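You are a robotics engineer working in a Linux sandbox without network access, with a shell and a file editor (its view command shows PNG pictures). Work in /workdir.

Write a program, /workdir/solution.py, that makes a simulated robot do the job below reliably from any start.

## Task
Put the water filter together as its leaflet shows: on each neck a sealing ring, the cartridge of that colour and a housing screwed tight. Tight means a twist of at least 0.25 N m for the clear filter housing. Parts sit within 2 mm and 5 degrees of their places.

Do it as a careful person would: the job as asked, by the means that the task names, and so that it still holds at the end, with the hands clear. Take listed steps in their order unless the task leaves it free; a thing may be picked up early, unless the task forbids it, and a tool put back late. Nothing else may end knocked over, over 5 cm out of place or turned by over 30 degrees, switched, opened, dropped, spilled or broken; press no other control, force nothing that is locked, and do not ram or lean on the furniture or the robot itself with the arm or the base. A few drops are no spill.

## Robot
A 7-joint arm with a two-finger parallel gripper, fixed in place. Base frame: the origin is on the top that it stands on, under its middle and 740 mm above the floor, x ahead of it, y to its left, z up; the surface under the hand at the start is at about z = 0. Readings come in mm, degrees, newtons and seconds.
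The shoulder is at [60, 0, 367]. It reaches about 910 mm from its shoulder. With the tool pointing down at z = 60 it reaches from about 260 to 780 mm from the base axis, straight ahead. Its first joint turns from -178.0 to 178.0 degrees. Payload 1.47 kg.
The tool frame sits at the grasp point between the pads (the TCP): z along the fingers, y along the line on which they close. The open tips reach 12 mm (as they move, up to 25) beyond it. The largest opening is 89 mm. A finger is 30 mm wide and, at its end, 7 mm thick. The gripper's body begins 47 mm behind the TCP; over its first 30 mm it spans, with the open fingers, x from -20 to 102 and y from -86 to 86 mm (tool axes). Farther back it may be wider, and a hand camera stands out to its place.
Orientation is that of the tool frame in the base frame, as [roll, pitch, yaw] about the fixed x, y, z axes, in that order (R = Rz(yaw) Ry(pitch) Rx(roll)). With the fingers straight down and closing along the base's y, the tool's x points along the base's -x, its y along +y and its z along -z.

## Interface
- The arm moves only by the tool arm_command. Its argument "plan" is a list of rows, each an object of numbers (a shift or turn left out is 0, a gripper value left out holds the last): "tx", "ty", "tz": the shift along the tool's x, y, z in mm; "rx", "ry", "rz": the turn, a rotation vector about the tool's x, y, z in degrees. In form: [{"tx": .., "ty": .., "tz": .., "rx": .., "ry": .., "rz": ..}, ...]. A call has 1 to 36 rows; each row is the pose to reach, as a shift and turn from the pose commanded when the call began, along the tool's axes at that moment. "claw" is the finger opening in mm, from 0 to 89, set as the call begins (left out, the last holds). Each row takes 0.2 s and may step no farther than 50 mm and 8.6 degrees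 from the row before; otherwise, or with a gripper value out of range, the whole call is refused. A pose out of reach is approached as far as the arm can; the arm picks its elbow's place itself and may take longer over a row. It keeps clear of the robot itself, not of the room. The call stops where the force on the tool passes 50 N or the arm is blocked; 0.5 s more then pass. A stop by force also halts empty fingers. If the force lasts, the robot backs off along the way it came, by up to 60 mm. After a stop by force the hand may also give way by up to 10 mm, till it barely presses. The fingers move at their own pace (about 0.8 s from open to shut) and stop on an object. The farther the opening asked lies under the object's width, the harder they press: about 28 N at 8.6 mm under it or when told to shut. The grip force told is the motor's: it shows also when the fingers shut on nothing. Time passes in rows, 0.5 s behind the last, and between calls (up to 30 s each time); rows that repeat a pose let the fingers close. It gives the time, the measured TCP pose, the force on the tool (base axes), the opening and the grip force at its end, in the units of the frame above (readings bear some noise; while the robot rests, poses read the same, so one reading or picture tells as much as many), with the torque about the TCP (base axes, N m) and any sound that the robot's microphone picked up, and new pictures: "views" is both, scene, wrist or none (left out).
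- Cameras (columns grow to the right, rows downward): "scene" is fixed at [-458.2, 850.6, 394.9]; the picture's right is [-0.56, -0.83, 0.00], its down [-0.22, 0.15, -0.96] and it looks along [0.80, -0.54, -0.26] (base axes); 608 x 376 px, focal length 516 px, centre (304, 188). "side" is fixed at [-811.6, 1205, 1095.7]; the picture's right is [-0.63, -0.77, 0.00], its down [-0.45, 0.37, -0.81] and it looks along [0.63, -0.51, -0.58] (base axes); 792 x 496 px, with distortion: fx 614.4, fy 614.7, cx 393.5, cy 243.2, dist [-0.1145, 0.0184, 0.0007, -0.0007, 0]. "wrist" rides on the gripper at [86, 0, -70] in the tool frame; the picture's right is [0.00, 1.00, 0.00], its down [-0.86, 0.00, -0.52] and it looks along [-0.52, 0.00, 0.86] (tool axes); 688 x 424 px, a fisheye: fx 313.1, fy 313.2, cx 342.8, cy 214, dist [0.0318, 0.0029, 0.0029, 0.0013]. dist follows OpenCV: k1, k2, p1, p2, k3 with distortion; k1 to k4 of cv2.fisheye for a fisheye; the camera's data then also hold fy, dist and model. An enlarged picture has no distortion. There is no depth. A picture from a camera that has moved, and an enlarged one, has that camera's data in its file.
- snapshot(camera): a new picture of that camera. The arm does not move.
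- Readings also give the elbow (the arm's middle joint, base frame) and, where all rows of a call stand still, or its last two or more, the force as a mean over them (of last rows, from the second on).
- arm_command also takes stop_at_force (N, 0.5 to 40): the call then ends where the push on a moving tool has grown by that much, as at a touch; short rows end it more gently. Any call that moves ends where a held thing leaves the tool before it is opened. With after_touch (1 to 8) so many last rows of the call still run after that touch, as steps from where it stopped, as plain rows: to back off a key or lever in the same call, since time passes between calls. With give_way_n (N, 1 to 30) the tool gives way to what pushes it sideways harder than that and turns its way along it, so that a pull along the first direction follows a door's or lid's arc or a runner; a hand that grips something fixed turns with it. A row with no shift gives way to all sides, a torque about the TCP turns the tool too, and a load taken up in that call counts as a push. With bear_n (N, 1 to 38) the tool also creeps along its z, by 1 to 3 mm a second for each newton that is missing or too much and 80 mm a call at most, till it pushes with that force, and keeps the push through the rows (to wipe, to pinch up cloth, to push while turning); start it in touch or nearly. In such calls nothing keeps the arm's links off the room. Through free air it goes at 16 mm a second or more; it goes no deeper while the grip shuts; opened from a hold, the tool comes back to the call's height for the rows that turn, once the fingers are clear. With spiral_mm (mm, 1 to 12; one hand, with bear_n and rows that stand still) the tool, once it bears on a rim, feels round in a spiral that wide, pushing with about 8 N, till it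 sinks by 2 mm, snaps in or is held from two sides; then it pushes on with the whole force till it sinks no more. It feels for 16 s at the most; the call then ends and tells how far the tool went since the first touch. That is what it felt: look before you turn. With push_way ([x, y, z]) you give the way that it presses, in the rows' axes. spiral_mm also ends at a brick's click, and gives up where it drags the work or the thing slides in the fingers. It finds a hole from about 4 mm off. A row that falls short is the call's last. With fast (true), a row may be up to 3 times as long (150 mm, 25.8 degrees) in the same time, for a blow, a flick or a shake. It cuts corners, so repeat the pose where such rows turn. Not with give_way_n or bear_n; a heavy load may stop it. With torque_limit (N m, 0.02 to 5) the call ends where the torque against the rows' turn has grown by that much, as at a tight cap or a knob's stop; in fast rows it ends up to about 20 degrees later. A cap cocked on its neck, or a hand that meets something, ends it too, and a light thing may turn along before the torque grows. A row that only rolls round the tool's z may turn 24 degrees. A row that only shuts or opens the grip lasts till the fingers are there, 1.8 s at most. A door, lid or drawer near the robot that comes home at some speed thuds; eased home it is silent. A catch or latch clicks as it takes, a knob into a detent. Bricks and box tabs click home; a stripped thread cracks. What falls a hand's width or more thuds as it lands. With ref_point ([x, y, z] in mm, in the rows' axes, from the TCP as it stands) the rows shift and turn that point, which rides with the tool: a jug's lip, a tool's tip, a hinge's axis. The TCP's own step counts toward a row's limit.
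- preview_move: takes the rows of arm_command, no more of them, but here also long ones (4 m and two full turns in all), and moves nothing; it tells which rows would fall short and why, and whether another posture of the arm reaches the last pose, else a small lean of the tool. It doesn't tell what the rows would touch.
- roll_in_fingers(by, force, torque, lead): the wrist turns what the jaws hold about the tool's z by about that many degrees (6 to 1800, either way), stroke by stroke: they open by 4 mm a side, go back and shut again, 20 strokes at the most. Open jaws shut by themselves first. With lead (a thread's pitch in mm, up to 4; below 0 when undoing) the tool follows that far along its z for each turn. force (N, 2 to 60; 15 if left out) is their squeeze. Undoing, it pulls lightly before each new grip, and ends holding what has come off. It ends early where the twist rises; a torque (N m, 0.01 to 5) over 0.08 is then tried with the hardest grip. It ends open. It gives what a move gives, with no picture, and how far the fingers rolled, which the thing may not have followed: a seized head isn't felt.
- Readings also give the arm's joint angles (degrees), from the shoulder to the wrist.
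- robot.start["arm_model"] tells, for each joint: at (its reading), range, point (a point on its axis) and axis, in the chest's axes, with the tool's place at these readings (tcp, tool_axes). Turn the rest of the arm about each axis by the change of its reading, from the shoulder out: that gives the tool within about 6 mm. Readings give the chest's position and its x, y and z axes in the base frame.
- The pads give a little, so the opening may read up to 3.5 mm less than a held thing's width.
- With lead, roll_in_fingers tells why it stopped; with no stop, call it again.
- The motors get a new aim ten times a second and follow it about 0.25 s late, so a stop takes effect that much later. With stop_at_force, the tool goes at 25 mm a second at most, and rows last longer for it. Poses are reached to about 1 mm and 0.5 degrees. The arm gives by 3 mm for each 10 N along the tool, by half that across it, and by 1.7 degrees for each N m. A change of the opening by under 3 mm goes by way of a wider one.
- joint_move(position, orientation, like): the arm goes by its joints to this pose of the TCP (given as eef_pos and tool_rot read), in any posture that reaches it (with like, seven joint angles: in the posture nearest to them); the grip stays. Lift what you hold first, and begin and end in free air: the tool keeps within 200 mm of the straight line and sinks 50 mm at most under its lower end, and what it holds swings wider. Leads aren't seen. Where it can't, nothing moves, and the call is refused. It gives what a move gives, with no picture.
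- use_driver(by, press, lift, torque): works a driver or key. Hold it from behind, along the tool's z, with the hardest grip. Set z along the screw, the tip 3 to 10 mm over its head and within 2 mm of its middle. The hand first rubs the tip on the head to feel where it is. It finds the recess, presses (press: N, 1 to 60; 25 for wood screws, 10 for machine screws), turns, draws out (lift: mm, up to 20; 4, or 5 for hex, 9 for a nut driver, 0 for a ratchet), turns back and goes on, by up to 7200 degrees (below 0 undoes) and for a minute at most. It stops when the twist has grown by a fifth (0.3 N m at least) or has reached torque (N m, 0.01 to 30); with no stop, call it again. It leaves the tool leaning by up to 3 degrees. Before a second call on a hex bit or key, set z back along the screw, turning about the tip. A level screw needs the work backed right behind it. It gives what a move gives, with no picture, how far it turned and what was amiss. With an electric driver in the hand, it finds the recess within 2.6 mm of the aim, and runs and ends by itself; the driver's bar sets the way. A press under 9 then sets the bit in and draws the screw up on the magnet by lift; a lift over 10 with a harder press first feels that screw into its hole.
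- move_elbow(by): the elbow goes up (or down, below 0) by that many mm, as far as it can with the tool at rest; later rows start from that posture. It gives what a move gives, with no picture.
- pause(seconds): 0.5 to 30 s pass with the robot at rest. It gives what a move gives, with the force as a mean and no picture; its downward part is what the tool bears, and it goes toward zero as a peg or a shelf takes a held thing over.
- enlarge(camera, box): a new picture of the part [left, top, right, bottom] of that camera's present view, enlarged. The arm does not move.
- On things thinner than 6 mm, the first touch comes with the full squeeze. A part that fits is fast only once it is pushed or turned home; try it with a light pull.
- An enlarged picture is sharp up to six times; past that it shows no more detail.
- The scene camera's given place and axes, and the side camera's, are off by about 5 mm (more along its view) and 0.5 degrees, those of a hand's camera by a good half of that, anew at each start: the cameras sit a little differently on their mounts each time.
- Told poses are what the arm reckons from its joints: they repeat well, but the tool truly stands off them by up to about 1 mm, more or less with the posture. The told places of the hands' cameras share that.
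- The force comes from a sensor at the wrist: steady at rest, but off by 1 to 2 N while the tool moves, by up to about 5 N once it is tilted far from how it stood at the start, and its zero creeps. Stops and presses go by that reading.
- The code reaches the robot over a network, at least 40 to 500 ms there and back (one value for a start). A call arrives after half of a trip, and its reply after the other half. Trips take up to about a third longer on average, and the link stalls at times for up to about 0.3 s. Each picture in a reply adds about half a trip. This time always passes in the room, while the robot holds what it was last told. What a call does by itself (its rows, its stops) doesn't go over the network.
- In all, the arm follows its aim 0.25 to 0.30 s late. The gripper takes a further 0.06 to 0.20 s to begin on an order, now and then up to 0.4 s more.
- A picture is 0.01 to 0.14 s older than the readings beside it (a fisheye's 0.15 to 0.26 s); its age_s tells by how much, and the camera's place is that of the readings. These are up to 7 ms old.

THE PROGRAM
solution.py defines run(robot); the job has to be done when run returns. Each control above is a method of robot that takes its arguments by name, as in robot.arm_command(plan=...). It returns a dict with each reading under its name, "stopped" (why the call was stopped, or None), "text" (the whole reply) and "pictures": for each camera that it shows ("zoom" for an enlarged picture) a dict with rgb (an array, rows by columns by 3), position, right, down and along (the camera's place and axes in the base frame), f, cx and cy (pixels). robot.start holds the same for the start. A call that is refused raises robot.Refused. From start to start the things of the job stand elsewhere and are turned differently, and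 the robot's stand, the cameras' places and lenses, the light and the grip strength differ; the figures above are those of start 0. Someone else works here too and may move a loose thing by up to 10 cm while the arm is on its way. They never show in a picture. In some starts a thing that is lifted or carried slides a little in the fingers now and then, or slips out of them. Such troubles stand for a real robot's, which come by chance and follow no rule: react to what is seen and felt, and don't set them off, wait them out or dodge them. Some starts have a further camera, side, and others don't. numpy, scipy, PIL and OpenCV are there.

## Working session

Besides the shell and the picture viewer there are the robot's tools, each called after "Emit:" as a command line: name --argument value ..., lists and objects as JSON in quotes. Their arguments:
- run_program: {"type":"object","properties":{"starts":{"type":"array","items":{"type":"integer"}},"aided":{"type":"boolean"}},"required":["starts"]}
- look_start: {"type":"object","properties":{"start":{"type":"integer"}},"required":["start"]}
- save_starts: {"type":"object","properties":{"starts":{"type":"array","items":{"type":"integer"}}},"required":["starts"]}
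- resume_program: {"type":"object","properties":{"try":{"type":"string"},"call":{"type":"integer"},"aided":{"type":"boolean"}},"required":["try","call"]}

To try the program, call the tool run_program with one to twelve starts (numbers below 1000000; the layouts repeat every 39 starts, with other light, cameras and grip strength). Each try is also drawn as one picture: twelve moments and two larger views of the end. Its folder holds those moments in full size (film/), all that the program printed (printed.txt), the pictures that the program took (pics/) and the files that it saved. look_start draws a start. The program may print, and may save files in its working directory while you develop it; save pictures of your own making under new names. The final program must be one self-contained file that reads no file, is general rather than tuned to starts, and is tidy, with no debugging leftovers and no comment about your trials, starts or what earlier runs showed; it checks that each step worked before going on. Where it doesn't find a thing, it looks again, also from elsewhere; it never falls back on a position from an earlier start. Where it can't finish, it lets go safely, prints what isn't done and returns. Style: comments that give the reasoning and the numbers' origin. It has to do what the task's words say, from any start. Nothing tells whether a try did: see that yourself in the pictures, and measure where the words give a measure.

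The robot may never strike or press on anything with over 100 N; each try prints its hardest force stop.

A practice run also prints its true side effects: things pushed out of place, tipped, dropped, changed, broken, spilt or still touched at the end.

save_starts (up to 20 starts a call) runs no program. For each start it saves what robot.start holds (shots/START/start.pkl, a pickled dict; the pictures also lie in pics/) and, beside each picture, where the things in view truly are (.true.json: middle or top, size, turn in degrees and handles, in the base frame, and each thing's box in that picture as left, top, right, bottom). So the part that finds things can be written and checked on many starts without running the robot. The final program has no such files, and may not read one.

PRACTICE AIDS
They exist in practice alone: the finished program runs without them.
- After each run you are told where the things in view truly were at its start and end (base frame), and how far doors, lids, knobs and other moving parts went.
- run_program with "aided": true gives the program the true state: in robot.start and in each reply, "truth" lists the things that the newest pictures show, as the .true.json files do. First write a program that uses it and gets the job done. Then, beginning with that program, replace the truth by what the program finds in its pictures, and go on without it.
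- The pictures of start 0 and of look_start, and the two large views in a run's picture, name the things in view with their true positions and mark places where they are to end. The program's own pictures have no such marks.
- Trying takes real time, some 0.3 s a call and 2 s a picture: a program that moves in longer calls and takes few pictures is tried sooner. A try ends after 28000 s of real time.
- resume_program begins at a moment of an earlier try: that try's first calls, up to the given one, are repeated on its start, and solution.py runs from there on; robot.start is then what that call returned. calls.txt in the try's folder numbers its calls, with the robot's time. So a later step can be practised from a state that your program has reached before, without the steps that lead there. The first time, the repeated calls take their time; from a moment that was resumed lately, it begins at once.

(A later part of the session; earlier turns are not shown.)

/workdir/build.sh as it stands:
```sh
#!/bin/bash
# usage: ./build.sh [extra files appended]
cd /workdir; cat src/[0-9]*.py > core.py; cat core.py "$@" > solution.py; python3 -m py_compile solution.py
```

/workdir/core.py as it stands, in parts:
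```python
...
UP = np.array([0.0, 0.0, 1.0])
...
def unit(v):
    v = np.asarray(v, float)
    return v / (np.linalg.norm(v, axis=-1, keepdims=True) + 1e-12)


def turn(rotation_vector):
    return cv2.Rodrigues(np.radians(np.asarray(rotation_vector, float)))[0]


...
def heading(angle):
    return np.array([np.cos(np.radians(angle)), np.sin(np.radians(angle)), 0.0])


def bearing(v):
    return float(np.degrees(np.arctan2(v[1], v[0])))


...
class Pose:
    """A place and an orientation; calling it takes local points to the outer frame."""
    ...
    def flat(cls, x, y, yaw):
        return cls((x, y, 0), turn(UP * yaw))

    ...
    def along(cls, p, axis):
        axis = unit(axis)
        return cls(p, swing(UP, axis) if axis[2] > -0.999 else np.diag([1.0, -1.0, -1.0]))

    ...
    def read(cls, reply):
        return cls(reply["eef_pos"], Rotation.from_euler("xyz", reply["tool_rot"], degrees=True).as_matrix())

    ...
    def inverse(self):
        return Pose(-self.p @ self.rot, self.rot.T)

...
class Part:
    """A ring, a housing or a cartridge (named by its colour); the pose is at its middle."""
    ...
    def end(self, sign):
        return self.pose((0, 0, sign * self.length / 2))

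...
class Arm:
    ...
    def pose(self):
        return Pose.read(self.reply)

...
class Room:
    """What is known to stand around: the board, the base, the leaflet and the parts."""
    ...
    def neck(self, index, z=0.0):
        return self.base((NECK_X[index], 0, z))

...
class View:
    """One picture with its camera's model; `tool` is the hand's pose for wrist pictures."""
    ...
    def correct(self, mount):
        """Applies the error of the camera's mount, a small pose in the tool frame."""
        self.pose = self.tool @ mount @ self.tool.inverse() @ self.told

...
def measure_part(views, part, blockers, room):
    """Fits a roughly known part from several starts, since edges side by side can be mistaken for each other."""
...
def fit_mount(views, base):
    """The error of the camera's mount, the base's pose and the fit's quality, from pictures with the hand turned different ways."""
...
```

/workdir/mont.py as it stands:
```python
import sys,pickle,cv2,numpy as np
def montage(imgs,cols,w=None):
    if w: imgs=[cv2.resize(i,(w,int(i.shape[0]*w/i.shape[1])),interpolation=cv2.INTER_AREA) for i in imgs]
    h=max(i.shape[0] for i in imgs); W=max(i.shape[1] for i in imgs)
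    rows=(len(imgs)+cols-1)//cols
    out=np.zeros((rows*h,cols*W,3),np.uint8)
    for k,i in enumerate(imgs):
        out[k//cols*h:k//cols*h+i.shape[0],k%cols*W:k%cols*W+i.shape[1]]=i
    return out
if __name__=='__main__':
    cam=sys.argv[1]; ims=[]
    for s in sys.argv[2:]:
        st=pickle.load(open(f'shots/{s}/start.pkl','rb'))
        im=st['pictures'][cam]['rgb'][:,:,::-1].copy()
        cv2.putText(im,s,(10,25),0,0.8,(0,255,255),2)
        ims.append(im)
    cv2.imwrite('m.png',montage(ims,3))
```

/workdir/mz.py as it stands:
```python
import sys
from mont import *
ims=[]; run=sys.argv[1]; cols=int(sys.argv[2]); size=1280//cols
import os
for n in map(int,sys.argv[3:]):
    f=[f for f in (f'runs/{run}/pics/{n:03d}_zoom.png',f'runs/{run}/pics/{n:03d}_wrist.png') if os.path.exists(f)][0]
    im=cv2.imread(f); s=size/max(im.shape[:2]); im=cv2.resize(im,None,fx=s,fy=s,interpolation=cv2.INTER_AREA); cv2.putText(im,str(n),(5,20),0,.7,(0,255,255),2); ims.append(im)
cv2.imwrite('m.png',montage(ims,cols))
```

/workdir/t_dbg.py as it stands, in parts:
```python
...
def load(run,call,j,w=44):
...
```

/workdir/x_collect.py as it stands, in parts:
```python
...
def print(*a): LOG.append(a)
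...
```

```bash
cd /workdir && cat src/4_sight.py | sed -n 1,113p; sed -n 75,180p src/1_common.py
```

```text
# ---------------------------------------------------------------- pictures

class View:
    """One picture with its camera's model; `tool` is the hand's pose for wrist pictures."""

    def __init__(self, picture, tool=None, opening=None):
        self.rgb = picture["rgb"]
        u, _, v = np.linalg.svd(np.array([picture["right"], picture["down"], picture["along"]], float).T)
        self.told = self.pose = Pose(picture["position"], u @ v)
        self.focal = np.array([picture["f"], picture.get("fy", picture["f"])], float)
        self.centre = np.array([picture["cx"], picture["cy"]], float)
        self.model, self.lens = picture.get("model"), picture.get("dist")
        self.tool, self.opening = tool, opening
        self.size = np.array(self.rgb.shape[1::-1])
        self.gain = np.ones(3)

    def correct(self, mount):
        """Applies the error of the camera's mount, a small pose in the tool frame."""
        self.pose = self.tool @ mount @ self.tool.inverse() @ self.told

    def bend(self, square):
        k = self.lens
        if self.model == "fisheye":
            return 1 + square * (k[0] + square * (k[1] + square * (k[2] + square * k[3])))
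        return 1 + square * (k[0] + square * k[1]) if self.model else 1.0

    def pixels(self, points):
        """Where points show; those behind the camera or past the lens's range land far outside."""
        q = self.pose.local(points)
        across = np.hypot(q[..., :1], q[..., 1:2]) + 1e-9
        angle = np.minimum(np.arctan2(across, q[..., 2:]), 1.5)
        radius = angle if self.model == "fisheye" else np.tan(angle)
        return q[..., :2] / across * radius * self.bend(np.minimum(radius, 1.3) ** 2) * self.focal + self.centre

    def rays(self, pixels):
        q = (np.asarray(pixels, float) - self.centre) / self.focal
        bent = np.linalg.norm(q, axis=-1, keepdims=True) + 1e-9
        radius = bent
        for _ in range(6):
            radius = bent / self.bend(radius ** 2)
        angle = radius if self.model == "fisheye" else np.arctan(radius)
        return np.concatenate([q / bent * np.sin(angle), np.cos(angle)], -1) @ self.pose.rot.T

    def on_level(self, pixels, z):
        rays = self.rays(pixels)
        return self.pose.p + rays * (z - self.pose.p[2]) / np.minimum(rays[..., 2:], -0.05)

    def shows(self, pixels, border=0):
        return ((pixels >= border) & (pixels <= self.size - 1 - border)).all(-1)

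    def sample(self, image, pixels):
        """The image's values at the pixels, and 0 outside it."""
        flat = np.asarray(pixels, np.float32).reshape(-1, 2)
        padded = np.zeros((-(-len(flat) // 1024) * 1024, 2), np.float32)
        padded[:len(flat)] = np.clip(flat, -9, 9999)
        values = cv2.remap(image, padded.reshape(-1, 1024, 2), None, cv2.INTER_LINEAR)
        return values.reshape((-1,) + image.shape[2:])[:len(flat)].reshape(pixels.shape[:-1] + image.shape[2:])

    def scale(self, points):
        """Pixels for each mm at the points."""
        return self.focal[0] / np.linalg.norm(points - self.pose.p, axis=-1)

    def paint(self, mask, points):
        """Clears the mask over a convex body, given by points all along its edges."""
        hull = cv2.convexHull(np.clip(self.pixels(points), -3000, 3000).astype(np.int32))
        cv2.fillConvexPoly(mask, hull, 0.0)

    @cached_property
    def free(self):
        """1 where the picture shows the room, 0 on the fingers and outside the fisheye's circle."""
        mask = np.ones(self.rgb.shape[:2], np.float32)
        if self.model == "fisheye":
            mask *= cv2.circle(np.zeros_like(mask), tuple(self.centre.astype(int)), int(self.focal[0] * 1.08), 1.0, -1)
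        if self.tool is not None:
            balls = finger_balls(self.opening)
            for side, radius in itertools.product((-1, 1), set(balls[:, 3])):
                picked = balls[(balls[:, 1] * side > 0) & (balls[:, 3] == radius), :3]
                corners = picked[:, None] + (radius + 0.5) * grid(*[(-1, 1)] * 3)
                self.paint(mask, self.tool(corners.reshape(-1, 3)))
        return mask

    @cached_property
    def tones(self):
        """Redness, blueness and brightness as logarithms; grey things have neither of the first two."""
        blurred = cv2.GaussianBlur(self.rgb.astype(np.float32), (0, 0), 0.7 if self.model else 1.3)
        r, g, b = np.log(np.moveaxis(blurred * self.gain.astype(np.float32), -1, 0) + 4)
        return np.dstack([r - g, b - g, g])

    @cached_property
    def likeness(self):
        """For each kind of thing, how much each pixel has its colour, from 0 to 1.

        The limits lie between the redness and blueness measured on the things: ring 0.7 and
        -0.15, orange 0.5 and -0.9, wood 0.25 and -0.45, board -0.26 and -0.17, deck -0.13
        and 0.07, the housing's blue -0.45 and 0.4.
        """
        red, blue, light = np.moveaxis(self.tones, -1, 0)
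        light = np.exp(light)
        # Grey things take on some of the board's green and the table's brown; dark ones are grainy.
        green, brown, grain = -0.84 * red - 0.54 * blue, 0.54 * red - 0.84 * blue, 2 / light
        grey = ramp(np.abs(green - 0.02) - grain, 0.18, 0.11) * ramp(np.abs(brown - 0.05) - grain, 0.15, 0.1)
        return {"ring": ramp(red, 0.33, 0.48) * ramp(blue, -0.45, -0.3),
                "housing": np.maximum(ramp(blue - red, 0.33, 0.52), 0.35 * ramp(blue, -0.1, -0.02) * ramp(light, 50, 70)),
                "orange": ramp(red, 0.3, 0.4) * ramp(blue, -0.55, -0.68),
                "white": grey * ramp(light, 65, 115),
                "black": grey * ramp(light, 120, 80),
                "deck": ramp(np.hypot(red + 0.13, blue - 0.07), 0.1, 0.06) * ramp(light, 70, 110)}


def ramp(value, zero, one):
    return np.clip((value - zero) / (one - zero), 0, 1)
    return cv2.Rodrigues(np.radians(np.asarray(rotation_vector, float)))[0]


def turn_of(matrix):
    return Rotation.from_matrix(matrix).as_rotvec(degrees=True)


def swing(a, b):
    """The smallest rotation that takes the direction a to the direction b."""
    normal = np.cross(a, b)
    return turn(unit(normal) * np.degrees(np.arctan2(np.linalg.norm(normal), a @ b)))


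def angle_between(a, b):
    return float(np.degrees(np.arccos(np.clip(unit(a) @ unit(b), -1, 1))))


def wrap(angle):
    return (angle + 180.0) % 360.0 - 180.0


def heading(angle):
    return np.array([np.cos(np.radians(angle)), np.sin(np.radians(angle)), 0.0])


def bearing(v):
    return float(np.degrees(np.arctan2(v[1], v[0])))


def flat_distance(a, b):
    return float(np.hypot(a[0] - b[0], a[1] - b[1]))


def circle(count):
    angles = np.linspace(0, 2 * np.pi, count, endpoint=False)
    return np.c_[np.cos(angles), np.sin(angles), np.zeros(count)]


def grid(*axes):
    return np.stack(np.meshgrid(*axes, indexing="ij"), -1).reshape(-1, len(axes)).astype(float)


class Pose:
    """A place and an orientation; calling it takes local points to the outer frame."""

    def __init__(self, p=(0, 0, 0), rot=None):
        self.p = np.array(p, float)
        self.rot = np.eye(3) if rot is None else np.array(rot, float)

    @classmethod
    def flat(cls, x, y, yaw):
        return cls((x, y, 0), turn(UP * yaw))

    @classmethod
    def along(cls, p, axis):
        axis = unit(axis)
        return cls(p, swing(UP, axis) if axis[2] > -0.999 else np.diag([1.0, -1.0, -1.0]))

    @classmethod
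    def read(cls, reply):
        return cls(reply["eef_pos"], Rotation.from_euler("xyz", reply["tool_rot"], degrees=True).as_matrix())

    def __call__(self, points):
        return np.asarray(points, float) @ self.rot.T + self.p

    def __matmul__(self, other):
        return Pose(self(other.p), self.rot @ other.rot)

    def local(self, points):
        return (np.asarray(points, float) - self.p) @ self.rot

    def inverse(self):
        return Pose(-self.p @ self.rot, self.rot.T)

    def shifted(self, by):
        return Pose(self.p + by, self.rot)

    @property
    def z(self):
        return self.rot[:, 2]

    @property
    def yaw(self):
        return bearing(self.rot[:, 0])


class Part:
    """A ring, a housing or a cartridge (named by its colour); the pose is at its middle."""

    def __init__(self, kind, pose, size=None):
        self.kind, self.pose = kind, pose
        self.radius, self.length = size or SIZE[kind]

    def moved(self, by):
        return Part(self.kind, by @ self.pose)

    @property
    def tilt(self):
        return angle_between(self.pose.z, UP)

    def end(self, sign):
        return self.pose((0, 0, sign * self.length / 2))

    def outline_points(self):
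        rim = circle(16) * self.radius
        return self.pose(np.vstack([rim + UP * z for z in np.linspace(-1, 1, 5) * self.length / 2]))
```

```bash
cd /workdir && cat src/6_measure.py; cat t_mount.py | head -30
```

```text
# ---------------------------------------------------------------- measuring by edges

def hoop(radius, z, count=40, x=0.0):
    """A level circle: its points and their tangents."""
    points = circle(count)
    return points * radius + (x, 0, z), np.cross(UP, points)


def joined(pieces):
    return tuple(np.vstack(column) for column in zip(*pieces))


def cylinder_outline(eye, radius, low, high, count=20):
    return tuple(column[0] for column in silhouette(eye[None], radius, low, high, count))


def hole_outline(eye, radius, low, high, count=36):
    """The edge of what can be seen through a round hole: near side on top, far side underneath."""
    points, tangents = hoop(radius, 0.0, count)
    near = points[:, :2] @ eye[:2] > radius ** 2
    points[:, 2] = np.where(near == (eye[2] > 0), high, low)
    return points, tangents


def part_outline(kind, eye):
    if kind == "ring":
        return joined([cylinder_outline(eye, *RING_EDGE), hole_outline(eye, *RING_HOLE)])
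    if kind in COLOURS:
        return cylinder_outline(eye, *CARTRIDGE_EDGE)
    # Of the clear tube only the two sides show; its end arcs are the outline's first 40 points.
    sides = tuple(column[40:] for column in cylinder_outline(eye, *TUBE_WALL))
    pieces = [cylinder_outline(eye, *COLLAR), sides, cylinder_outline(eye, *BUTTON, 10)]
    for z, outward in zip(COLLAR_BORE[1:], (-1, 1)):
        if (eye[2] - z) * outward > 0.25 * np.hypot(*eye[:2]):
            pieces.append(hoop(COLLAR_BORE[0], z, 30))
    return joined(pieces)


def base_outline(eye):
    """The labels' borders, and of each neck's rim the edges with something else behind them."""
    pieces = []
    for x in NECK_X:
        for along in (0, 1):
            half = LABEL_HALF[[along, 1 - along]]
            border = grid(np.linspace(-0.8, 0.8, int(half[0] * 0.6)) * half[0], (-half[1], half[1]), [0])[:, [along, 1 - along, 2]]
            pieces.append((border + (x, LABEL_Y, DECK), np.tile(np.eye(3)[along], (len(border), 1))))
        for radius, side in ((NECK_INNER, 1), (NECK_OUTER, -1)):
            points, tangents = hoop(radius, RIM, 36, x)
            keep = side * (points[:, :2] - (x, 0)) @ unit(eye[:2] - (x, 0)) > 3
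            pieces.append((points[keep], tangents[keep]))
    return joined(pieces)


def hidden(eye, points, parts):
    """Which points lie behind one of the parts, seen from the eye."""
    rays = (points[:, None] + unit(eye - points)[:, None] * np.arange(2.0, 170, 5)[:, None]).reshape(-1, 3)
    behind = np.zeros(len(points), bool)
    for part in parts:
        inside = part_distance(rays, part) < 1.5
        if part.kind == "ring":
            inside &= np.hypot(*part.pose.local(rays)[:, :2].T) > RING_HOLE[0] - 1
        behind |= inside.reshape(len(points), -1).any(1)
    return behind


def find_edges(view, points, tangents, reach):
    """The strongest edge within `reach` mm across each outline point: pixels, normals and strengths."""
    pixels, scale = view.pixels(points), view.scale(points)[:, None]
    along = unit(view.pixels(points + 0.3 * tangents) - pixels)
    normals = along[:, ::-1] * (1, -1)

    def profile(image, middles, offsets):
        line = middles[:, None] + normals[:, None] * offsets[..., None]
        return sum(view.sample(image, line + (along * scale * side)[:, None]) for side in (-0.5, 0, 0.5)) / 3

    # A change of hue counts more than one of brightness, which shadows give too.
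    shares = np.linspace(-1, 1, 41)
    change = np.linalg.norm(np.gradient(profile(view.tones, pixels, shares * reach * scale), axis=1) * (1, 1, 0.35), axis=2)
    best = np.argmax(change * (1 - 0.5 * shares ** 2), axis=1)
    strength = change[np.arange(len(points)), best] / (reach * scale[:, 0] / 20)
    pixels = pixels + normals * (shares[best] * reach)[:, None] * scale
    # Logarithms draw an edge toward its dark side, so it is placed halfway between the plain colours.
    offsets = np.linspace(-4, 4, 17)
    colours = profile(view.rgb.astype(np.float32), pixels, offsets[None])
    step = colours[:, -3:].mean(1) - colours[:, :3].mean(1)
    way = np.einsum("mkc,mc->mk", colours - colours[:, :3].mean(1, keepdims=True), step) / ((step ** 2).sum(1, keepdims=True) + 1e-6)
    shift = np.clip((0.5 - np.clip(way, 0, 1).mean(1)) * 8.5, -2.5, 2.5)
    return pixels + normals * shift[:, None], normals, strength


def fit_edges(views, outline, place, spread, blockers=(), reaches=(4.0, 2.0, 1.0)):
    """Fits the numbers that `place(numbers, view)` turns into a pose, so that the outline lies on edges.

    `spread` tells how far each number may be off 0. Each picture may also shift by some
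    0.4 mm, as the arm's reckoning does. Gives the numbers and the share of the outline that fits.
    """
    count, spread = len(spread), np.r_[spread, np.full(3 * len(views), 0.4)]

    def pose_in(x, index):
        numbers = x * spread
        return place(numbers[:count], views[index]).shifted(numbers[count + 3 * index:][:3])

    def misses(x):
        return np.concatenate([((views[index].pixels(pose_in(x, index)(points)) - edges) * normals).sum(1)
                               for index, (points, edges, normals) in enumerate(marks)])

    x = np.zeros(len(spread))
    for reach in reaches:
        marks, weights = [], []
        for index, view in enumerate(views):
            pose = pose_in(x, index)
            points, tangents = outline(pose.local(view.pose.p))
            pixels = view.pixels(pose(points))
            seen = view.shows(pixels, 8) & (view.sample(view.free, pixels) > 0.9) & ~hidden(view.pose.p, pose(points), blockers)
            points, tangents = points[seen], tangents[seen]
            edges, normals, strength = find_edges(view, pose(points), tangents @ pose.rot.T, reach)
            marks.append((points, edges, normals / view.scale(pose(points))[:, None]))
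            weights.append(ramp(strength, 0.006, 0.02))
        weights = np.concatenate(weights or [[]])
        if len(weights) < 15:
            return x[:count] * spread[:count], 0.0
        # Misses beyond a quarter of the reach belong to other edges and count ever less.
        soft = reach / 4
        x = least_squares(lambda x: np.r_[weights * soft / 0.5 * np.arctan(misses(x) / soft), x], x, max_nfev=12).x
    return x[:count] * spread[:count], float((weights * (np.abs(misses(x)) < 0.6)).mean())


def nudge(numbers):
    """Three shifts and a rotation vector as a pose."""
    return Pose(numbers[:3], turn(numbers[3:6]))


def fit_part(views, part, blockers, spread, axes=np.eye(3), reaches=(6.0, 4.0, 2.0, 1.0)):
    """The part with its pose from close-ups, and how well it fits; `spread` limits shifts and turns along `axes`."""
    def place(numbers, _=None):
        axis = turn(axes @ numbers[3:]) @ part.pose.z
        return Pose(part.pose.p + axes @ numbers[:3], swing(part.pose.z, axis) @ part.pose.rot)

    numbers, quality = fit_edges(views, lambda eye: part_outline(part.kind, eye), place, spread, blockers, reaches)
    return Part(part.kind, place(numbers)), quality


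def resting(part, room):
    """The part standing or lying on the floor under it, whichever is nearer to its pose."""
    middle, axis = part.pose.p, part.pose.z
    floor = room.floor(middle)[0]
    if abs(axis[2]) > 0.7:
        return Part(part.kind, Pose.along(np.r_[middle[:2], floor + part.length / 2], UP * np.sign(axis[2])))
    return Part(part.kind, Pose.along(np.r_[middle[:2], floor + part.radius], axis * (1, 1, 0)))


def measure_part(views, part, blockers, room):
    """Fits a roughly known part from several starts, since edges side by side can be mistaken for each other."""
    free, level = (6, 6, 6, 8, 8, 8), (6, 6, 0.7, 1, 1, 8)

    def starts():
        yield resting(part, room), level
        yield part, free
        seed = part.pose((0, 0, -43.0 if part.kind == "housing" else 0.0))
        by_colour = Part(part.kind, search_part(Evidence(views, part.kind, blur=4.0), room, part.kind, seed)[0])
        yield resting(by_colour, room), level
        yield by_colour, free
        for shift in circle(4) * 4:
            yield Part(part.kind, best[0].pose.shifted(shift)), free

    best = part, 0.0
    for start, spread in starts():
        found, _ = fit_part(views, start, blockers, spread)
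        best = max(best, fit_part(views, found, blockers, free, reaches=(2.0, 1.0, 1.0)), key=lambda fit: fit[1])
        if best[1] > 0.85:
            break
    return best


def best_of_starts(fit, base):
    """Edges are only found within some 5 mm, so a fit of the base is begun from other places round about too, if need be."""
    fits = []
    for shift in np.vstack([np.zeros(3), circle(6) * 7]):
        fits.append(fit(base.shifted(shift)))
        if fits[-1][-1] > 0.85:
            break
    return max(fits, key=lambda found: found[-1])


def fit_base(views, base, blockers=()):
    """The base's pose and how well it fits."""
    def fit(start):
        def place(numbers, _=None):
            return start @ nudge(np.r_[numbers[:3], 0, 0, numbers[3]])

        numbers, quality = fit_edges(views, base_outline, place, (4, 4, 0.05, 2), blockers, (6.0, 4.0, 2.0, 1.0))
        return place(numbers), quality

    return best_of_starts(fit, base)


def fit_mount(views, base):
    """The error of the camera's mount, the base's pose and the fit's quality, from pictures with the hand turned different ways."""
    def mount(numbers):
        return Pose(CAMERA) @ nudge(numbers) @ Pose(-CAMERA)

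    def fit(start):
        def moved(numbers):
            return start @ nudge(np.r_[numbers[6:9], 0, 0, numbers[9]])

        def place(numbers, view):
            return view.tool @ mount(numbers).inverse() @ view.tool.inverse() @ moved(numbers)

        numbers, quality = fit_edges(views, base_outline, place, [3.0] * 3 + [0.4] * 3 + [5, 5, 0.5, 2], (), (7.0, 5.0, 3.0, 2.0, 1.0))
        return mount(numbers), moved(numbers), quality

    return best_of_starts(fit, base)


def bore_shade(view, part):
    """Which end of a cartridge faces the camera, and how much darker its middle is than smooth shading explains.

    Bores measure 0.13 and more, closed ends under 0.06. None if the end is seen too flat.
    """
    eye = part.pose.local(view.pose.p)
    sign = np.sign(eye[2])
    if abs(eye[2]) - part.length / 2 < 0.3 * np.hypot(*eye[:2]):
        return None
    # The bore's chamfer, from 5 to 8 mm off the axis, is left out.
    radii = np.repeat((1.5, 3.0, 4.5, 8.5, 10.0, 11.5), 24)
    points = np.tile(circle(24), (6, 1)) * radii[:, None]
    light = view.sample(view.tones, view.pixels(part.pose(points + UP * sign * part.length / 2)))[:, 2]
    x, y = points[:, 0], points[:, 1]
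    terms = np.c_[radii < 6, np.ones(len(x)), x, y, x * x, x * y, y * y]
    return sign, -np.linalg.lstsq(terms, light, rcond=None)[0][0]


def read_labels(views, base):
    """The colours of the labels in front of the three necks."""
    face = grid(np.linspace(-15, 15, 9), LABEL_Y + np.linspace(-4, 4, 3), [DECK])
    likeness = [{colour: Evidence(views, colour).share(base(face + (x, 0, 0)), 0).mean() for colour in COLOURS} for x in NECK_X]
    return max(itertools.permutations(COLOURS), key=lambda order: sum(row[colour] for row, colour in zip(likeness, order)))


def upside_down(views, part):
    """Whether a part's axis is to be turned round: a cartridge's bore is at its lower end, a ring has none."""
    if part.kind not in COLOURS:
        return part.kind == "ring" and part.tilt > 90
    shades = filter(None, (bore_shade(view, part) for view in views))
    return sum(sign * np.clip(shade - 0.08, -0.05, 0.1) for sign, shade in shades) > 0
from core import *
import core, json, pickle, time
from PIL import Image
np.set_printoptions(suppress=True,precision=1,linewidth=200)
st=pickle.load(open('shots/7/start.pkl','rb')); cam=Pose.read(st).inverse()@View(st['pictures']['wrist']).told
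def view(run,n,w=88.8):
    j=json.load(open(f'runs/{run}/pics/{n:03d}_zoom.json')); j['rgb']=np.array(Image.open(f'runs/{run}/pics/{n:03d}_zoom.png').convert('RGB'))
    v=View(j); return View(j,v.told@cam.inverse(),w)
if __name__=='__main__':
  for ns,b in (((40,49,53),(217.3,-95.1,-134.2)),((94,98,101),(218.2,-95.2,-133.7)),((176,179,183),(216.7,-94.6,-133))):
    vs=[view('038_start124',n) for n in ns]; t=time.time()
    m,base,q=fit_mount(vs,Pose.flat(*b)); print(vs[0].tool.p, m.p, turn_of(m.rot), m(CAMERA)-CAMERA, base.p, base.yaw, q, time.time()-t)
```

```bash
cd /workdir && export OMP_NUM_THREADS=1 OPENBLAS_NUM_THREADS=1 && cat > t_hang.py <<'E'
from core import *
import json,pickle
from PIL import Image
np.set_printoptions(suppress=True,precision=1,linewidth=200)
st=pickle.load(open('shots/18/start.pkl','rb')); cam=Pose.read(st).inverse()@View(st['pictures']['wrist']).told
def view(run,n,w=88.8):
    j=json.load(open(f'runs/{run}/pics/{n:03d}_zoom.png'.replace('.png','.json'))); j['rgb']=np.array(Image.open(f'runs/{run}/pics/{n:03d}_zoom.png').convert('RGB'))
    v=View(j); return View(j,v.told@cam.inverse(),w)
run='043_start174'
m,base,q=fit_mount([view(run,n) for n in (46,50,54)],Pose.flat(130,-219,180)); print(base.p,base.yaw,q)
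room=Room(); room.board=Pose.flat(115,-279,180); room.base=base
for idx,ns in ((2,(344,347)),(2,(462,465)),(1,(546,549)),(1,(625,628)),(1,(662,665)),(1,(761,764)),(1,(798,801)),(1,(985,988))):
    vs=[view(run,n) for n in ns]
    for v in vs: v.correct(m)
    p,q=max((measure_part(vs,Part('ring',Pose.along(room.neck(idx,53),turn(heading(a)*15)@UP)),[],room) for a in (0,120,240)),key=lambda f:f[1])
    if p.tilt>90: p.pose=Pose.along(p.pose.p,-p.pose.z)
    u=unit(p.pose.z*(1,1,0)); t=np.radians(p.tilt)
    print(ns,'q%.2f'%q,'z%.1f tilt %.0f low side at %.0f off %.1f'%(p.pose.p[2],p.tilt,bearing(u),(p.pose.p-room.neck(idx))@u),'high underside %.1f'%(p.end(-1)[2]+21.5*np.sin(t)))
E
python3 t_hang.py
```

```text
[ 129.4 -218.9    0.3] 179.69208703218237 0.9690189328743546
(344, 347) q0.89 z51.3 tilt 16 low side at -179 off 0.2 high underside 55.3
(462, 465) q0.84 z50.0 tilt 12 low side at -179 off -0.2 high underside 52.3
(546, 549) q0.87 z52.7 tilt 24 low side at -165 off 1.5 high underside 59.4
(625, 628) q0.94 z53.8 tilt 26 low side at -170 off 5.3 high underside 61.5
(662, 665) q0.88 z53.3 tilt 25 low side at 161 off 3.0 high underside 60.6
(761, 764) q0.92 z53.3 tilt 25 low side at -159 off 3.0 high underside 60.7
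(798, 801) q0.88 z53.0 tilt 24 low side at 171 off 2.7 high underside 59.9
(985, 988) q0.85 z52.6 tilt 23 low side at 165 off 2.0 high underside 59.1
```

```bash
cd /workdir && grep -v "s \(arm_command\|preview_move\|joint_move\|enlarge\|snapshot\|roll_in_fingers\)$" runs/043_start171/calls.txt | head; ls runs/043_start171/film | tr '\n' ' '; awk '{print $1, $2, $4}' runs/043_start171/calls.txt | awk 'NR>1{printf "%s:%.1f%s ", $1, $2-p, substr($3,1,1)} {p=$2}' | cut -c1-6000; grep -h "STOP" runs/0[3-9]*/log.txt | cut -c1-200 | head
```

```text
00_0s.png 01_51s.png 02_93s.png 03_147s.png 04_208s.png 05_329s.png 06_458s.png 07_673s.png 08_797s.png 09_989s.png 10_1157s.png 11_1401s.png 2:0.5p 3:5.8a 4:0.3s 5:0.5p 6:2.6a 7:0.2s 8:1.1p 9:2.4a 10:0.3s 11:0.5p 12:2.4a 13:0.3s 14:1.3p 15:1.2a 16:1.6j 17:1.6j 18:1.7j 19:0.3p 20:1.2a 21:0.2s 22:0.5p 23:2.0a 24:0.3s 25:0.5p 26:2.3a 27:0.3s 28:0.5p 29:2.2a 30:0.3s 31:3.9p 32:4.8a 33:0.3e 34:0.6p 35:4.8a 36:0.3e 37:0.6p 38:4.8a 39:0.3e 40:6.5p 41:3.8a 42:0.3e 43:0.6p 44:3.8a 45:0.3e 46:2.7a 47:0.5p 48:2.2a 49:0.3e 50:1.5a 51:4.5a 52:1.2a 53:1.6a 54:6.1p 55:4.1a 56:1.9j 57:2.0j 58:3.3j 59:2.0j 60:0.3p 61:3.2a 62:0.3e 63:0.6p 64:1.2a 65:2.8a 66:1.2a 67:2.3a 68:1.2a 69:2.3a 70:1.2a 71:0.4p 72:2.2a 73:0.3e 74:2.4p 75:2.8a 76:1.8j 77:1.8j 78:1.7j 79:1.8j 80:1.8j 81:0.3p 82:2.9a 83:0.2e 84:0.7p 85:3.4a 86:0.2e 87:1.1p 88:1.9a 89:0.2e 90:1.5a 91:4.6a 92:1.2a 93:1.4a 94:4.6p 95:2.6a 96:1.7j 97:1.9j 98:2.4j 99:2.0j 100:0.3p 101:2.2a 102:0.4e 103:0.6p 104:1.2a 105:2.7a 106:1.4a 107:0.3p 108:2.0a 109:0.2e 110:0.8p 111:3.3a 112:0.2e 113:1.9p 114:1.7a 115:1.8j 116:1.7j 117:1.8j 118:1.8j 119:0.3p 120:1.8a 121:0.3e 122:0.7p 123:4.8a 124:0.4e 125:1.5p 126:3.6a 127:0.3e 128:0.6p 129:4.0a 130:0.3e 131:4.8a 132:4.0p 133:1.8a 134:1.7j 135:1.7j 136:1.8j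 137:1.7j 138:0.4p 139:2.2a 140:4.6a 141:2.6a 142:0.3p 143:2.3a 144:0.3e 145:1.7p 146:2.1a 147:1.7j 148:1.7j 149:1.7j 150:1.7j 151:0.3p 152:1.8a 153:0.3e 154:0.6p 155:3.4a 156:0.3e 157:2.1a 158:0.5p 159:2.0a 160:0.3e 161:1.4a 162:4.7a 163:1.2a 164:1.4a 165:6.1p 166:1.8a 167:1.7j 168:1.5j 169:2.8p 170:1.3a 171:8.7p 172:1.2a 173:2.3p 174:3.3a 175:3.0p 176:1.2a 177:1.9j 178:1.7j 179:1.7j 180:0.3p 181:2.9a 182:0.3e 183:0.7p 184:1.5a 185:2.8a 186:1.3a 187:2.0a 188:1.2a 189:0.3p 190:2.2a 191:0.4e 192:2.3p 193:3.2a 194:1.8j 195:1.8j 196:1.9j 197:1.8j 198:0.4p 199:2.7a 200:0.3e 201:0.7p 202:4.4a 203:0.2e 204:1.9a 205:0.5p 206:1.6a 207:0.3e 208:1.4a 209:4.5a 210:1.4a 211:4.1p 212:6.5a 213:0.3e 214:0.6p 215:1.2a 216:3.8a 217:3.9a 218:2.3a 219:0.2p 220:2.1a 221:0.2e 222:0.7p 223:4.0a 224:0.3e 225:0.5p 226:4.1a 227:0.2e 228:1.0p 229:1.6a 230:0.2e 231:1.4a 232:4.5a 233:1.9a 234:3.9p 235:2.0a 236:2.2j 237:2.5p 238:1.2a 239:1.8j 240:2.6p 241:1.2a 242:2.8p 243:1.2a 244:2.5p 245:1.2a 246:1.9j 247:1.9j 248:1.9j 249:0.3p 250:1.4a 251:0.3e 252:0.6p 253:1.2a 254:2.7a 255:3.8a 256:1.9a 257:0.2p 258:2.3a 259:0.3e 260:2.3p 261:1.3a 262:1.6j 263:1.6j 264:1.6j 265:1.7j 266:0.3p 267:1.2a 268:0.3e 269:0.7p 270:3.6a 271:0.3e 272:1.1p 273:1.6a 274:0.3e 275:1.4a 276:4.4a 277:1.4a 278:7.3p 279:2.4a 280:1.7j 281:1.6j 282:2.3p 283:3.2a 284:2.8j 285:1.6j 286:0.3p 287:1.9a 288:0.3e 289:0.6p 290:1.2a 291:3.8a 292:3.8a 293:2.3a 294:0.2p 295:2.0a 296:0.3e 297:1.1p 298:4.3a 299:0.5e 300:1.2p 301:1.2a 302:1.7j 303:1.8j 304:1.8j 305:1.7j 306:0.2p 307:1.2a 308:0.3e 309:1.9a 310:1.0p 311:1.2a 312:1.8j 313:1.7j 314:0.3p 315:1.3a 316:0.2e 317:1.5a 318:4.4a 319:1.9a 320:5.7p 321:5.4a 322:0.3e 323:0.7p 324:1.1a 325:5.4a 326:1.2a 327:0.3p 328:2.2a 329:0.6p 330:2.2a 331:4.4a 332:8.7r 333:5.9a 334:9.0r 335:0.3p 336:2.0a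 337:1.2a 338:0.9p 339:6.4a 340:4.5a 341:8.6r 342:0.3p 343:2.0a 344:1.5a 345:0.8p 346:6.4a 347:4.4a 348:8.7r 349:0.3p 350:2.0a 351:1.2a 352:0.9p 353:6.4a 354:4.4a 355:8.7r 356:0.3p 357:2.0a 358:1.3a 359:0.8p 360:6.4a 361:4.4a 362:15.7r 363:4.3a 364:12.1r 365:0.3p 366:2.0a 367:0.3e 368:0.8p 369:2.4a 370:0.2e 371:0.9p 372:4.7a 373:0.3e 374:0.5p 375:4.9a 376:0.3e 377:1.3p 378:4.8a 379:0.2e 380:0.6p 381:4.1a 382:0.3e 383:1.7a 384:0.4p 385:1.6a 386:0.3e 387:1.5a 388:4.4a 389:1.9a 390:9.9p 391:2.4a 392:1.9j 393:2.7j 394:2.8p 395:1.2a 396:2.0j 397:1.7j 398:1.6j 399:0.3p 400:1.8a 401:0.3e 402:0.7p 403:1.2a 404:5.5a 405:1.4a 406:0.3p 407:2.0a 408:4.4p 409:1.2a 410:1.2j 411:0.3p 412:1.3a 413:4.4a 414:7.0r 415:2.6a 416:6.7r 417:2.7a 418:6.7r 419:2.8a 420:7.0r 421:2.9a 422:6.9r 423:2.7a 424:6.8r 425:2.8a 426:6.7r 427:2.9a 428:6.7r 429:2.6a 430:7.0r 431:2.9a 432:6.9r 433:2.7a 434:6.9r 435:2.9a 436:6.6r 437:2.9a 438:7.0r 439:2.6a 440:6.7r 441:2.8a 442:6.8r 443:2.8a 444:6.7r 445:2.6a 446:6.7r 447:2.7a 448:6.7r 449:2.9a 450:12.7r 451:0.4p 452:2.2a 453:0.3e 454:1.8p 455:1.2a 456:1.7j 457:1.9j 458:1.7j 459:1.7j 460:0.3p 461:1.2a 462:0.2e 463:0.6p 464:3.4a 465:0.3e 466:1.9a 467:2.0p 468:7.4a 469:0.3e 470:1.5a 471:4.4a 472:1.9a 473:0.8p 474:5.4a 475:0.3e 476:0.6p 477:1.1a 478:2.8a 479:1.4a 480:0.3p 481:2.3a 482:0.4p 483:2.4a 484:0.3e 485:0.6p 486:3.7a 487:0.3e 488:1.3p 489:4.6a 490:0.3e 491:1.4a 492:4.4a 493:2.2a 494:3.9p 495:2.4a 496:1.5j 497:1.6j 498:1.8j 499:2.0j 500:1.6j 501:0.4p 502:1.8a 503:0.3e 504:0.5p 505:1.1a 506:2.9a 507:1.4a 508:0.3p 509:2.1a 510:1.3p 511:1.8a 512:1.7j 513:1.6j 514:1.6j 515:0.3p 516:1.2a 517:0.2e 518:0.7p 519:4.7a 520:0.3e 521:0.9p 522:1.7a 523:0.2e 524:1.5a 525:4.5a 526:1.9a 527:12.5p 528:3.4a 529:2.1j 530:2.4j 531:2.8p 532:1.2a 533:2.1j 534:1.5j 535:1.6j 536:0.3p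 537:1.9a 538:0.3e 539:0.7p 540:1.2a 541:5.4a 542:1.5a 543:0.2p 544:2.1a 545:2.0p 546:2.3a 547:4.5a 548:6.9r 549:2.9a 550:6.6r 551:2.7a 552:7.0r 553:2.8a 554:6.9r 555:2.7a 556:6.7r 557:2.6a 558:6.7r 559:2.7a 560:6.7r 561:2.6a 562:7.3r 563:2.9a 564:6.9r 565:2.6a 566:6.7r 567:2.7a 568:6.6r 569:2.7a 570:6.6r 571:2.9a 572:6.8r 573:2.6a 574:7.0r 575:2.6a 576:6.7r 577:2.6a 578:6.7r 579:2.8a 580:7.0r 581:2.8a 582:7.0r 583:2.7a 584:12.6r 585:0.3p 586:2.0a 587:0.3e 588:0.8p 589:2.0a 590:0.3e 591:1.5p 592:1.5a 593:1.7j 594:1.8j 595:1.8j 596:1.8j 597:0.2p 598:1.4a 599:0.3e 600:0.6p 601:4.8a 602:0.3e 603:2.2a 
 478   886 1359   STOP stopped in row 5: the held thing left the tool; the commanded pose is now the measured one
  72   116  188   STOP stopped in row 11: the held thing left the tool; the commanded pose is now the measured one
 459   748 1080   STOP stopped in row 4: the force on the tool passed its limit at 50 N (the readings are from after the stop); the commanded pose is now the measured one
 635  1064 1519   STOP stopped in row 1: the arm was blocked (arm near the robot's body); the commanded pose is now the measured one
 146   227  367   STOP stopped in row 11: the held thing left the tool; the commanded pose is now the measured one
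 249   396  559   STOP stopped in row 13: the held thing left the tool; the commanded pose is now the measured one
 334   521  716   STOP stopped in row 31: the held thing left the tool; the commanded pose is now the measured one
 311   495  953  STOP stopped in row 1: the held thing left the tool; the commanded pose is now the measured one
 245   381  762   STOP stopped in row 19: the held thing left the tool; the commanded pose is now the measured one
 265   385  726  STOP stopped in row 1: the held thing left the tool; the commanded pose is now the measured one
```

View /workdir/runs/043_start171/film.png

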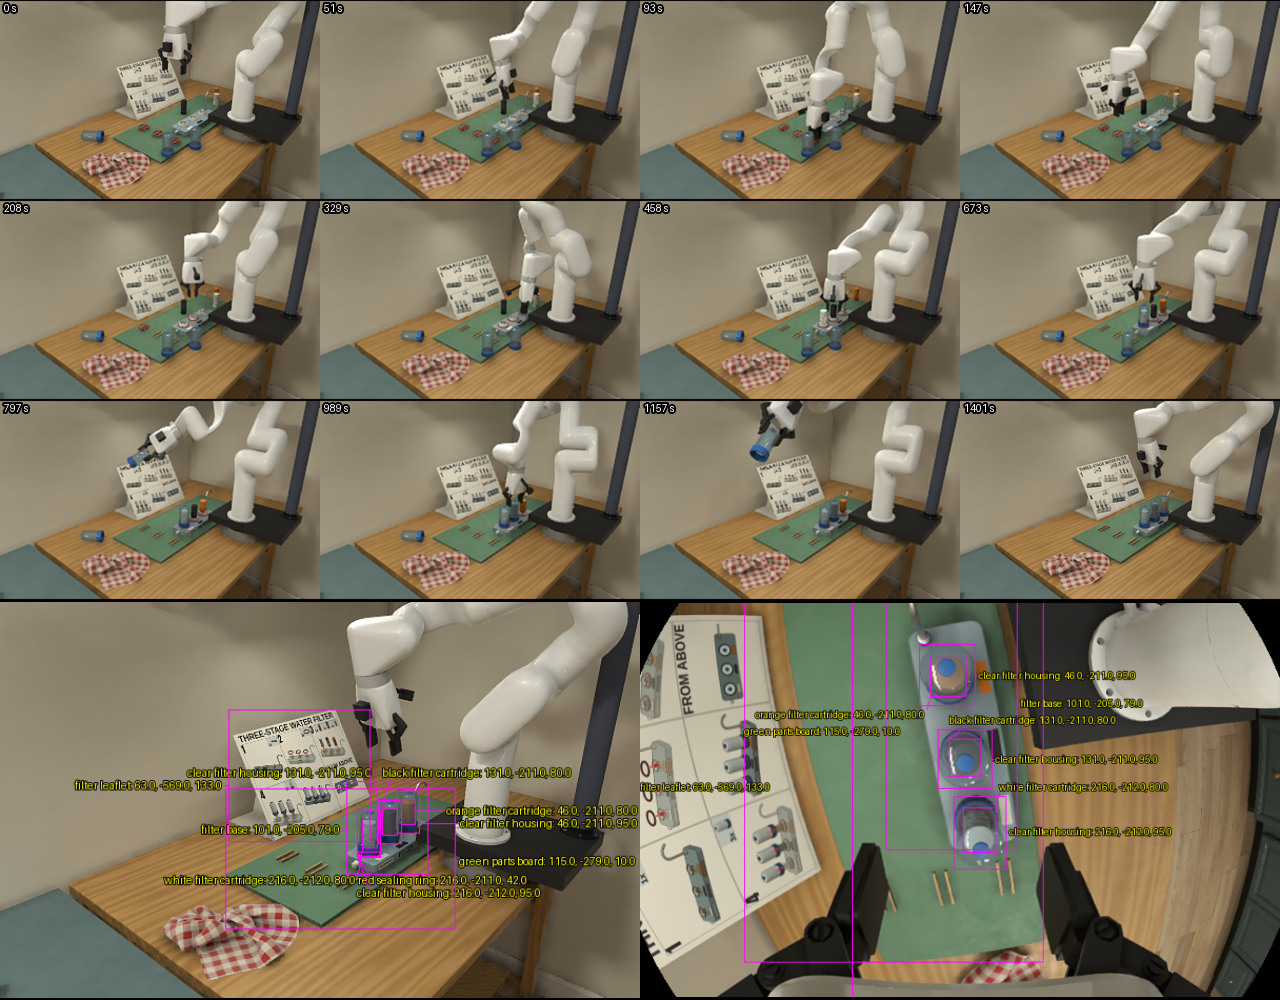

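```bash
cd /workdir && cat > solution.py <<'E'
def run(robot):
    print(robot.start["text"][:700])
E
```

```text
(no output)
```

Emit:
resume_program --try "043_start171" --call 141

```text
start 171: the program ran to its end; ended at 246 s after 0 calls; force stops 0; side effects: filter seal1 is still touched; picture: runs/044_start171/film.png
truly, at the start (base frame, mm): red sealing ring middle [330.0, -184.0, 22.0], turned 0.0 degrees; white filter cartridge middle [-149.0, -249.0, 52.0], turned 18.0 degrees; red sealing ring middle [330.0, -279.0, 22.0], turned 0.0 degrees; black filter cartridge middle [58.0, -332.0, 52.0], turned 9.0 degrees; red sealing ring middle [330.0, -374.0, 22.0], turned 0.0 degrees; orange filter cartridge middle [-232.0, -298.0, 52.0], turned -69.0 degrees; clear filter housing middle [423.0, -145.0, 63.0], turned -85.0 degrees; clear filter housing middle [554.0, -491.0, 25.0], turned 33.0 degrees; clear filter housing middle [286.0, -98.0, 51.0], turned 4.0 degrees; filter base middle [100.0, -213.0, 79.0], turned -180.0 degrees; green parts board middle [115.0, -279.0, 10.0], turned -180.0 degrees
truly, at the end (base frame, mm): red sealing ring middle [215.0, -219.0, 50.0], turned -154.0 degrees; white filter cartridge middle [-149.0, -249.0, 52.0], turned 18.0 degrees; red sealing ring middle [130.0, -219.0, 42.0], turned -163.0 degrees; black filter cartridge middle [58.0, -332.0, 52.0], turned 9.0 degrees; red sealing ring middle [330.0, -374.0, 22.0], turned 0.0 degrees; orange filter cartridge middle [-232.0, -298.0, 52.0], turned -69.0 degrees; clear filter housing middle [423.0, -145.0, 63.0], turned -85.0 degrees; clear filter housing middle [554.0, -491.0, 25.0], turned 33.0 degrees; clear filter housing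 middle [286.0, -98.0, 51.0], turned 4.0 degrees; filter base middle [100.0, -213.0, 79.0], turned 180.0 degrees; green parts board middle [115.0, -279.0, 10.0], turned 180.0 degrees; filter leaflet middle [63.0, -569.0, 133.0], turned 179.0 degrees
time: 245.5
eef_pos: [132.1, -218.9, 67.1]
tool_rot: [-179.7, 0.0, 66.4]
force: [0.6, -0.5, 8.3]
mean force: [0.2, -0.03, 8.49]
torque: [-0.02, 0.04, -0.03]
gripper_width: 46.1
grasp_force: 1.1
joint angles: [-123.0, 34.0, 66.2, 158.0, 101.5, -31.6, 129.3]
elbow: [0.8, -178.1, 597.9]
joints allow a turn about the tool's z of: [120.0, -300.0]
chest position: [0.1, 0.0, 366.9]
chest axes: [[1.0, 0.0, 0.0], [0.0, 1.0, -0.0001], [0.0, 0.0001, 1.0]]
```

```bash
cd /workdir && ./build.sh && ls runs/043_start171/pics/*zoom.png | awk -F/ '{print $4}' | sed 's/_zoom.png//' | sort -n | tr '\n' ' '; python3 mz.py 043_start171 4 $(ls runs/043_start171/pics/*zoom.png | awk -F/ '{print $4}' | sed 's/_zoom.png//' | sort -n | sed -n 7,22p | sed 's/^0*//')
```

```text
039 044 048 052 056 061 082 095 107 111 114 133 140 144 154 158 161 164 180 190 194 198 247 257 267 270 274 281 290 293 296 299 346 355 364 367 370 392 400 403 413 421 428 477 480 483 486 490 493 497 522 578 587 590 595 601 610 613 616 630 644 647 650 674 726 729 738 741 
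```

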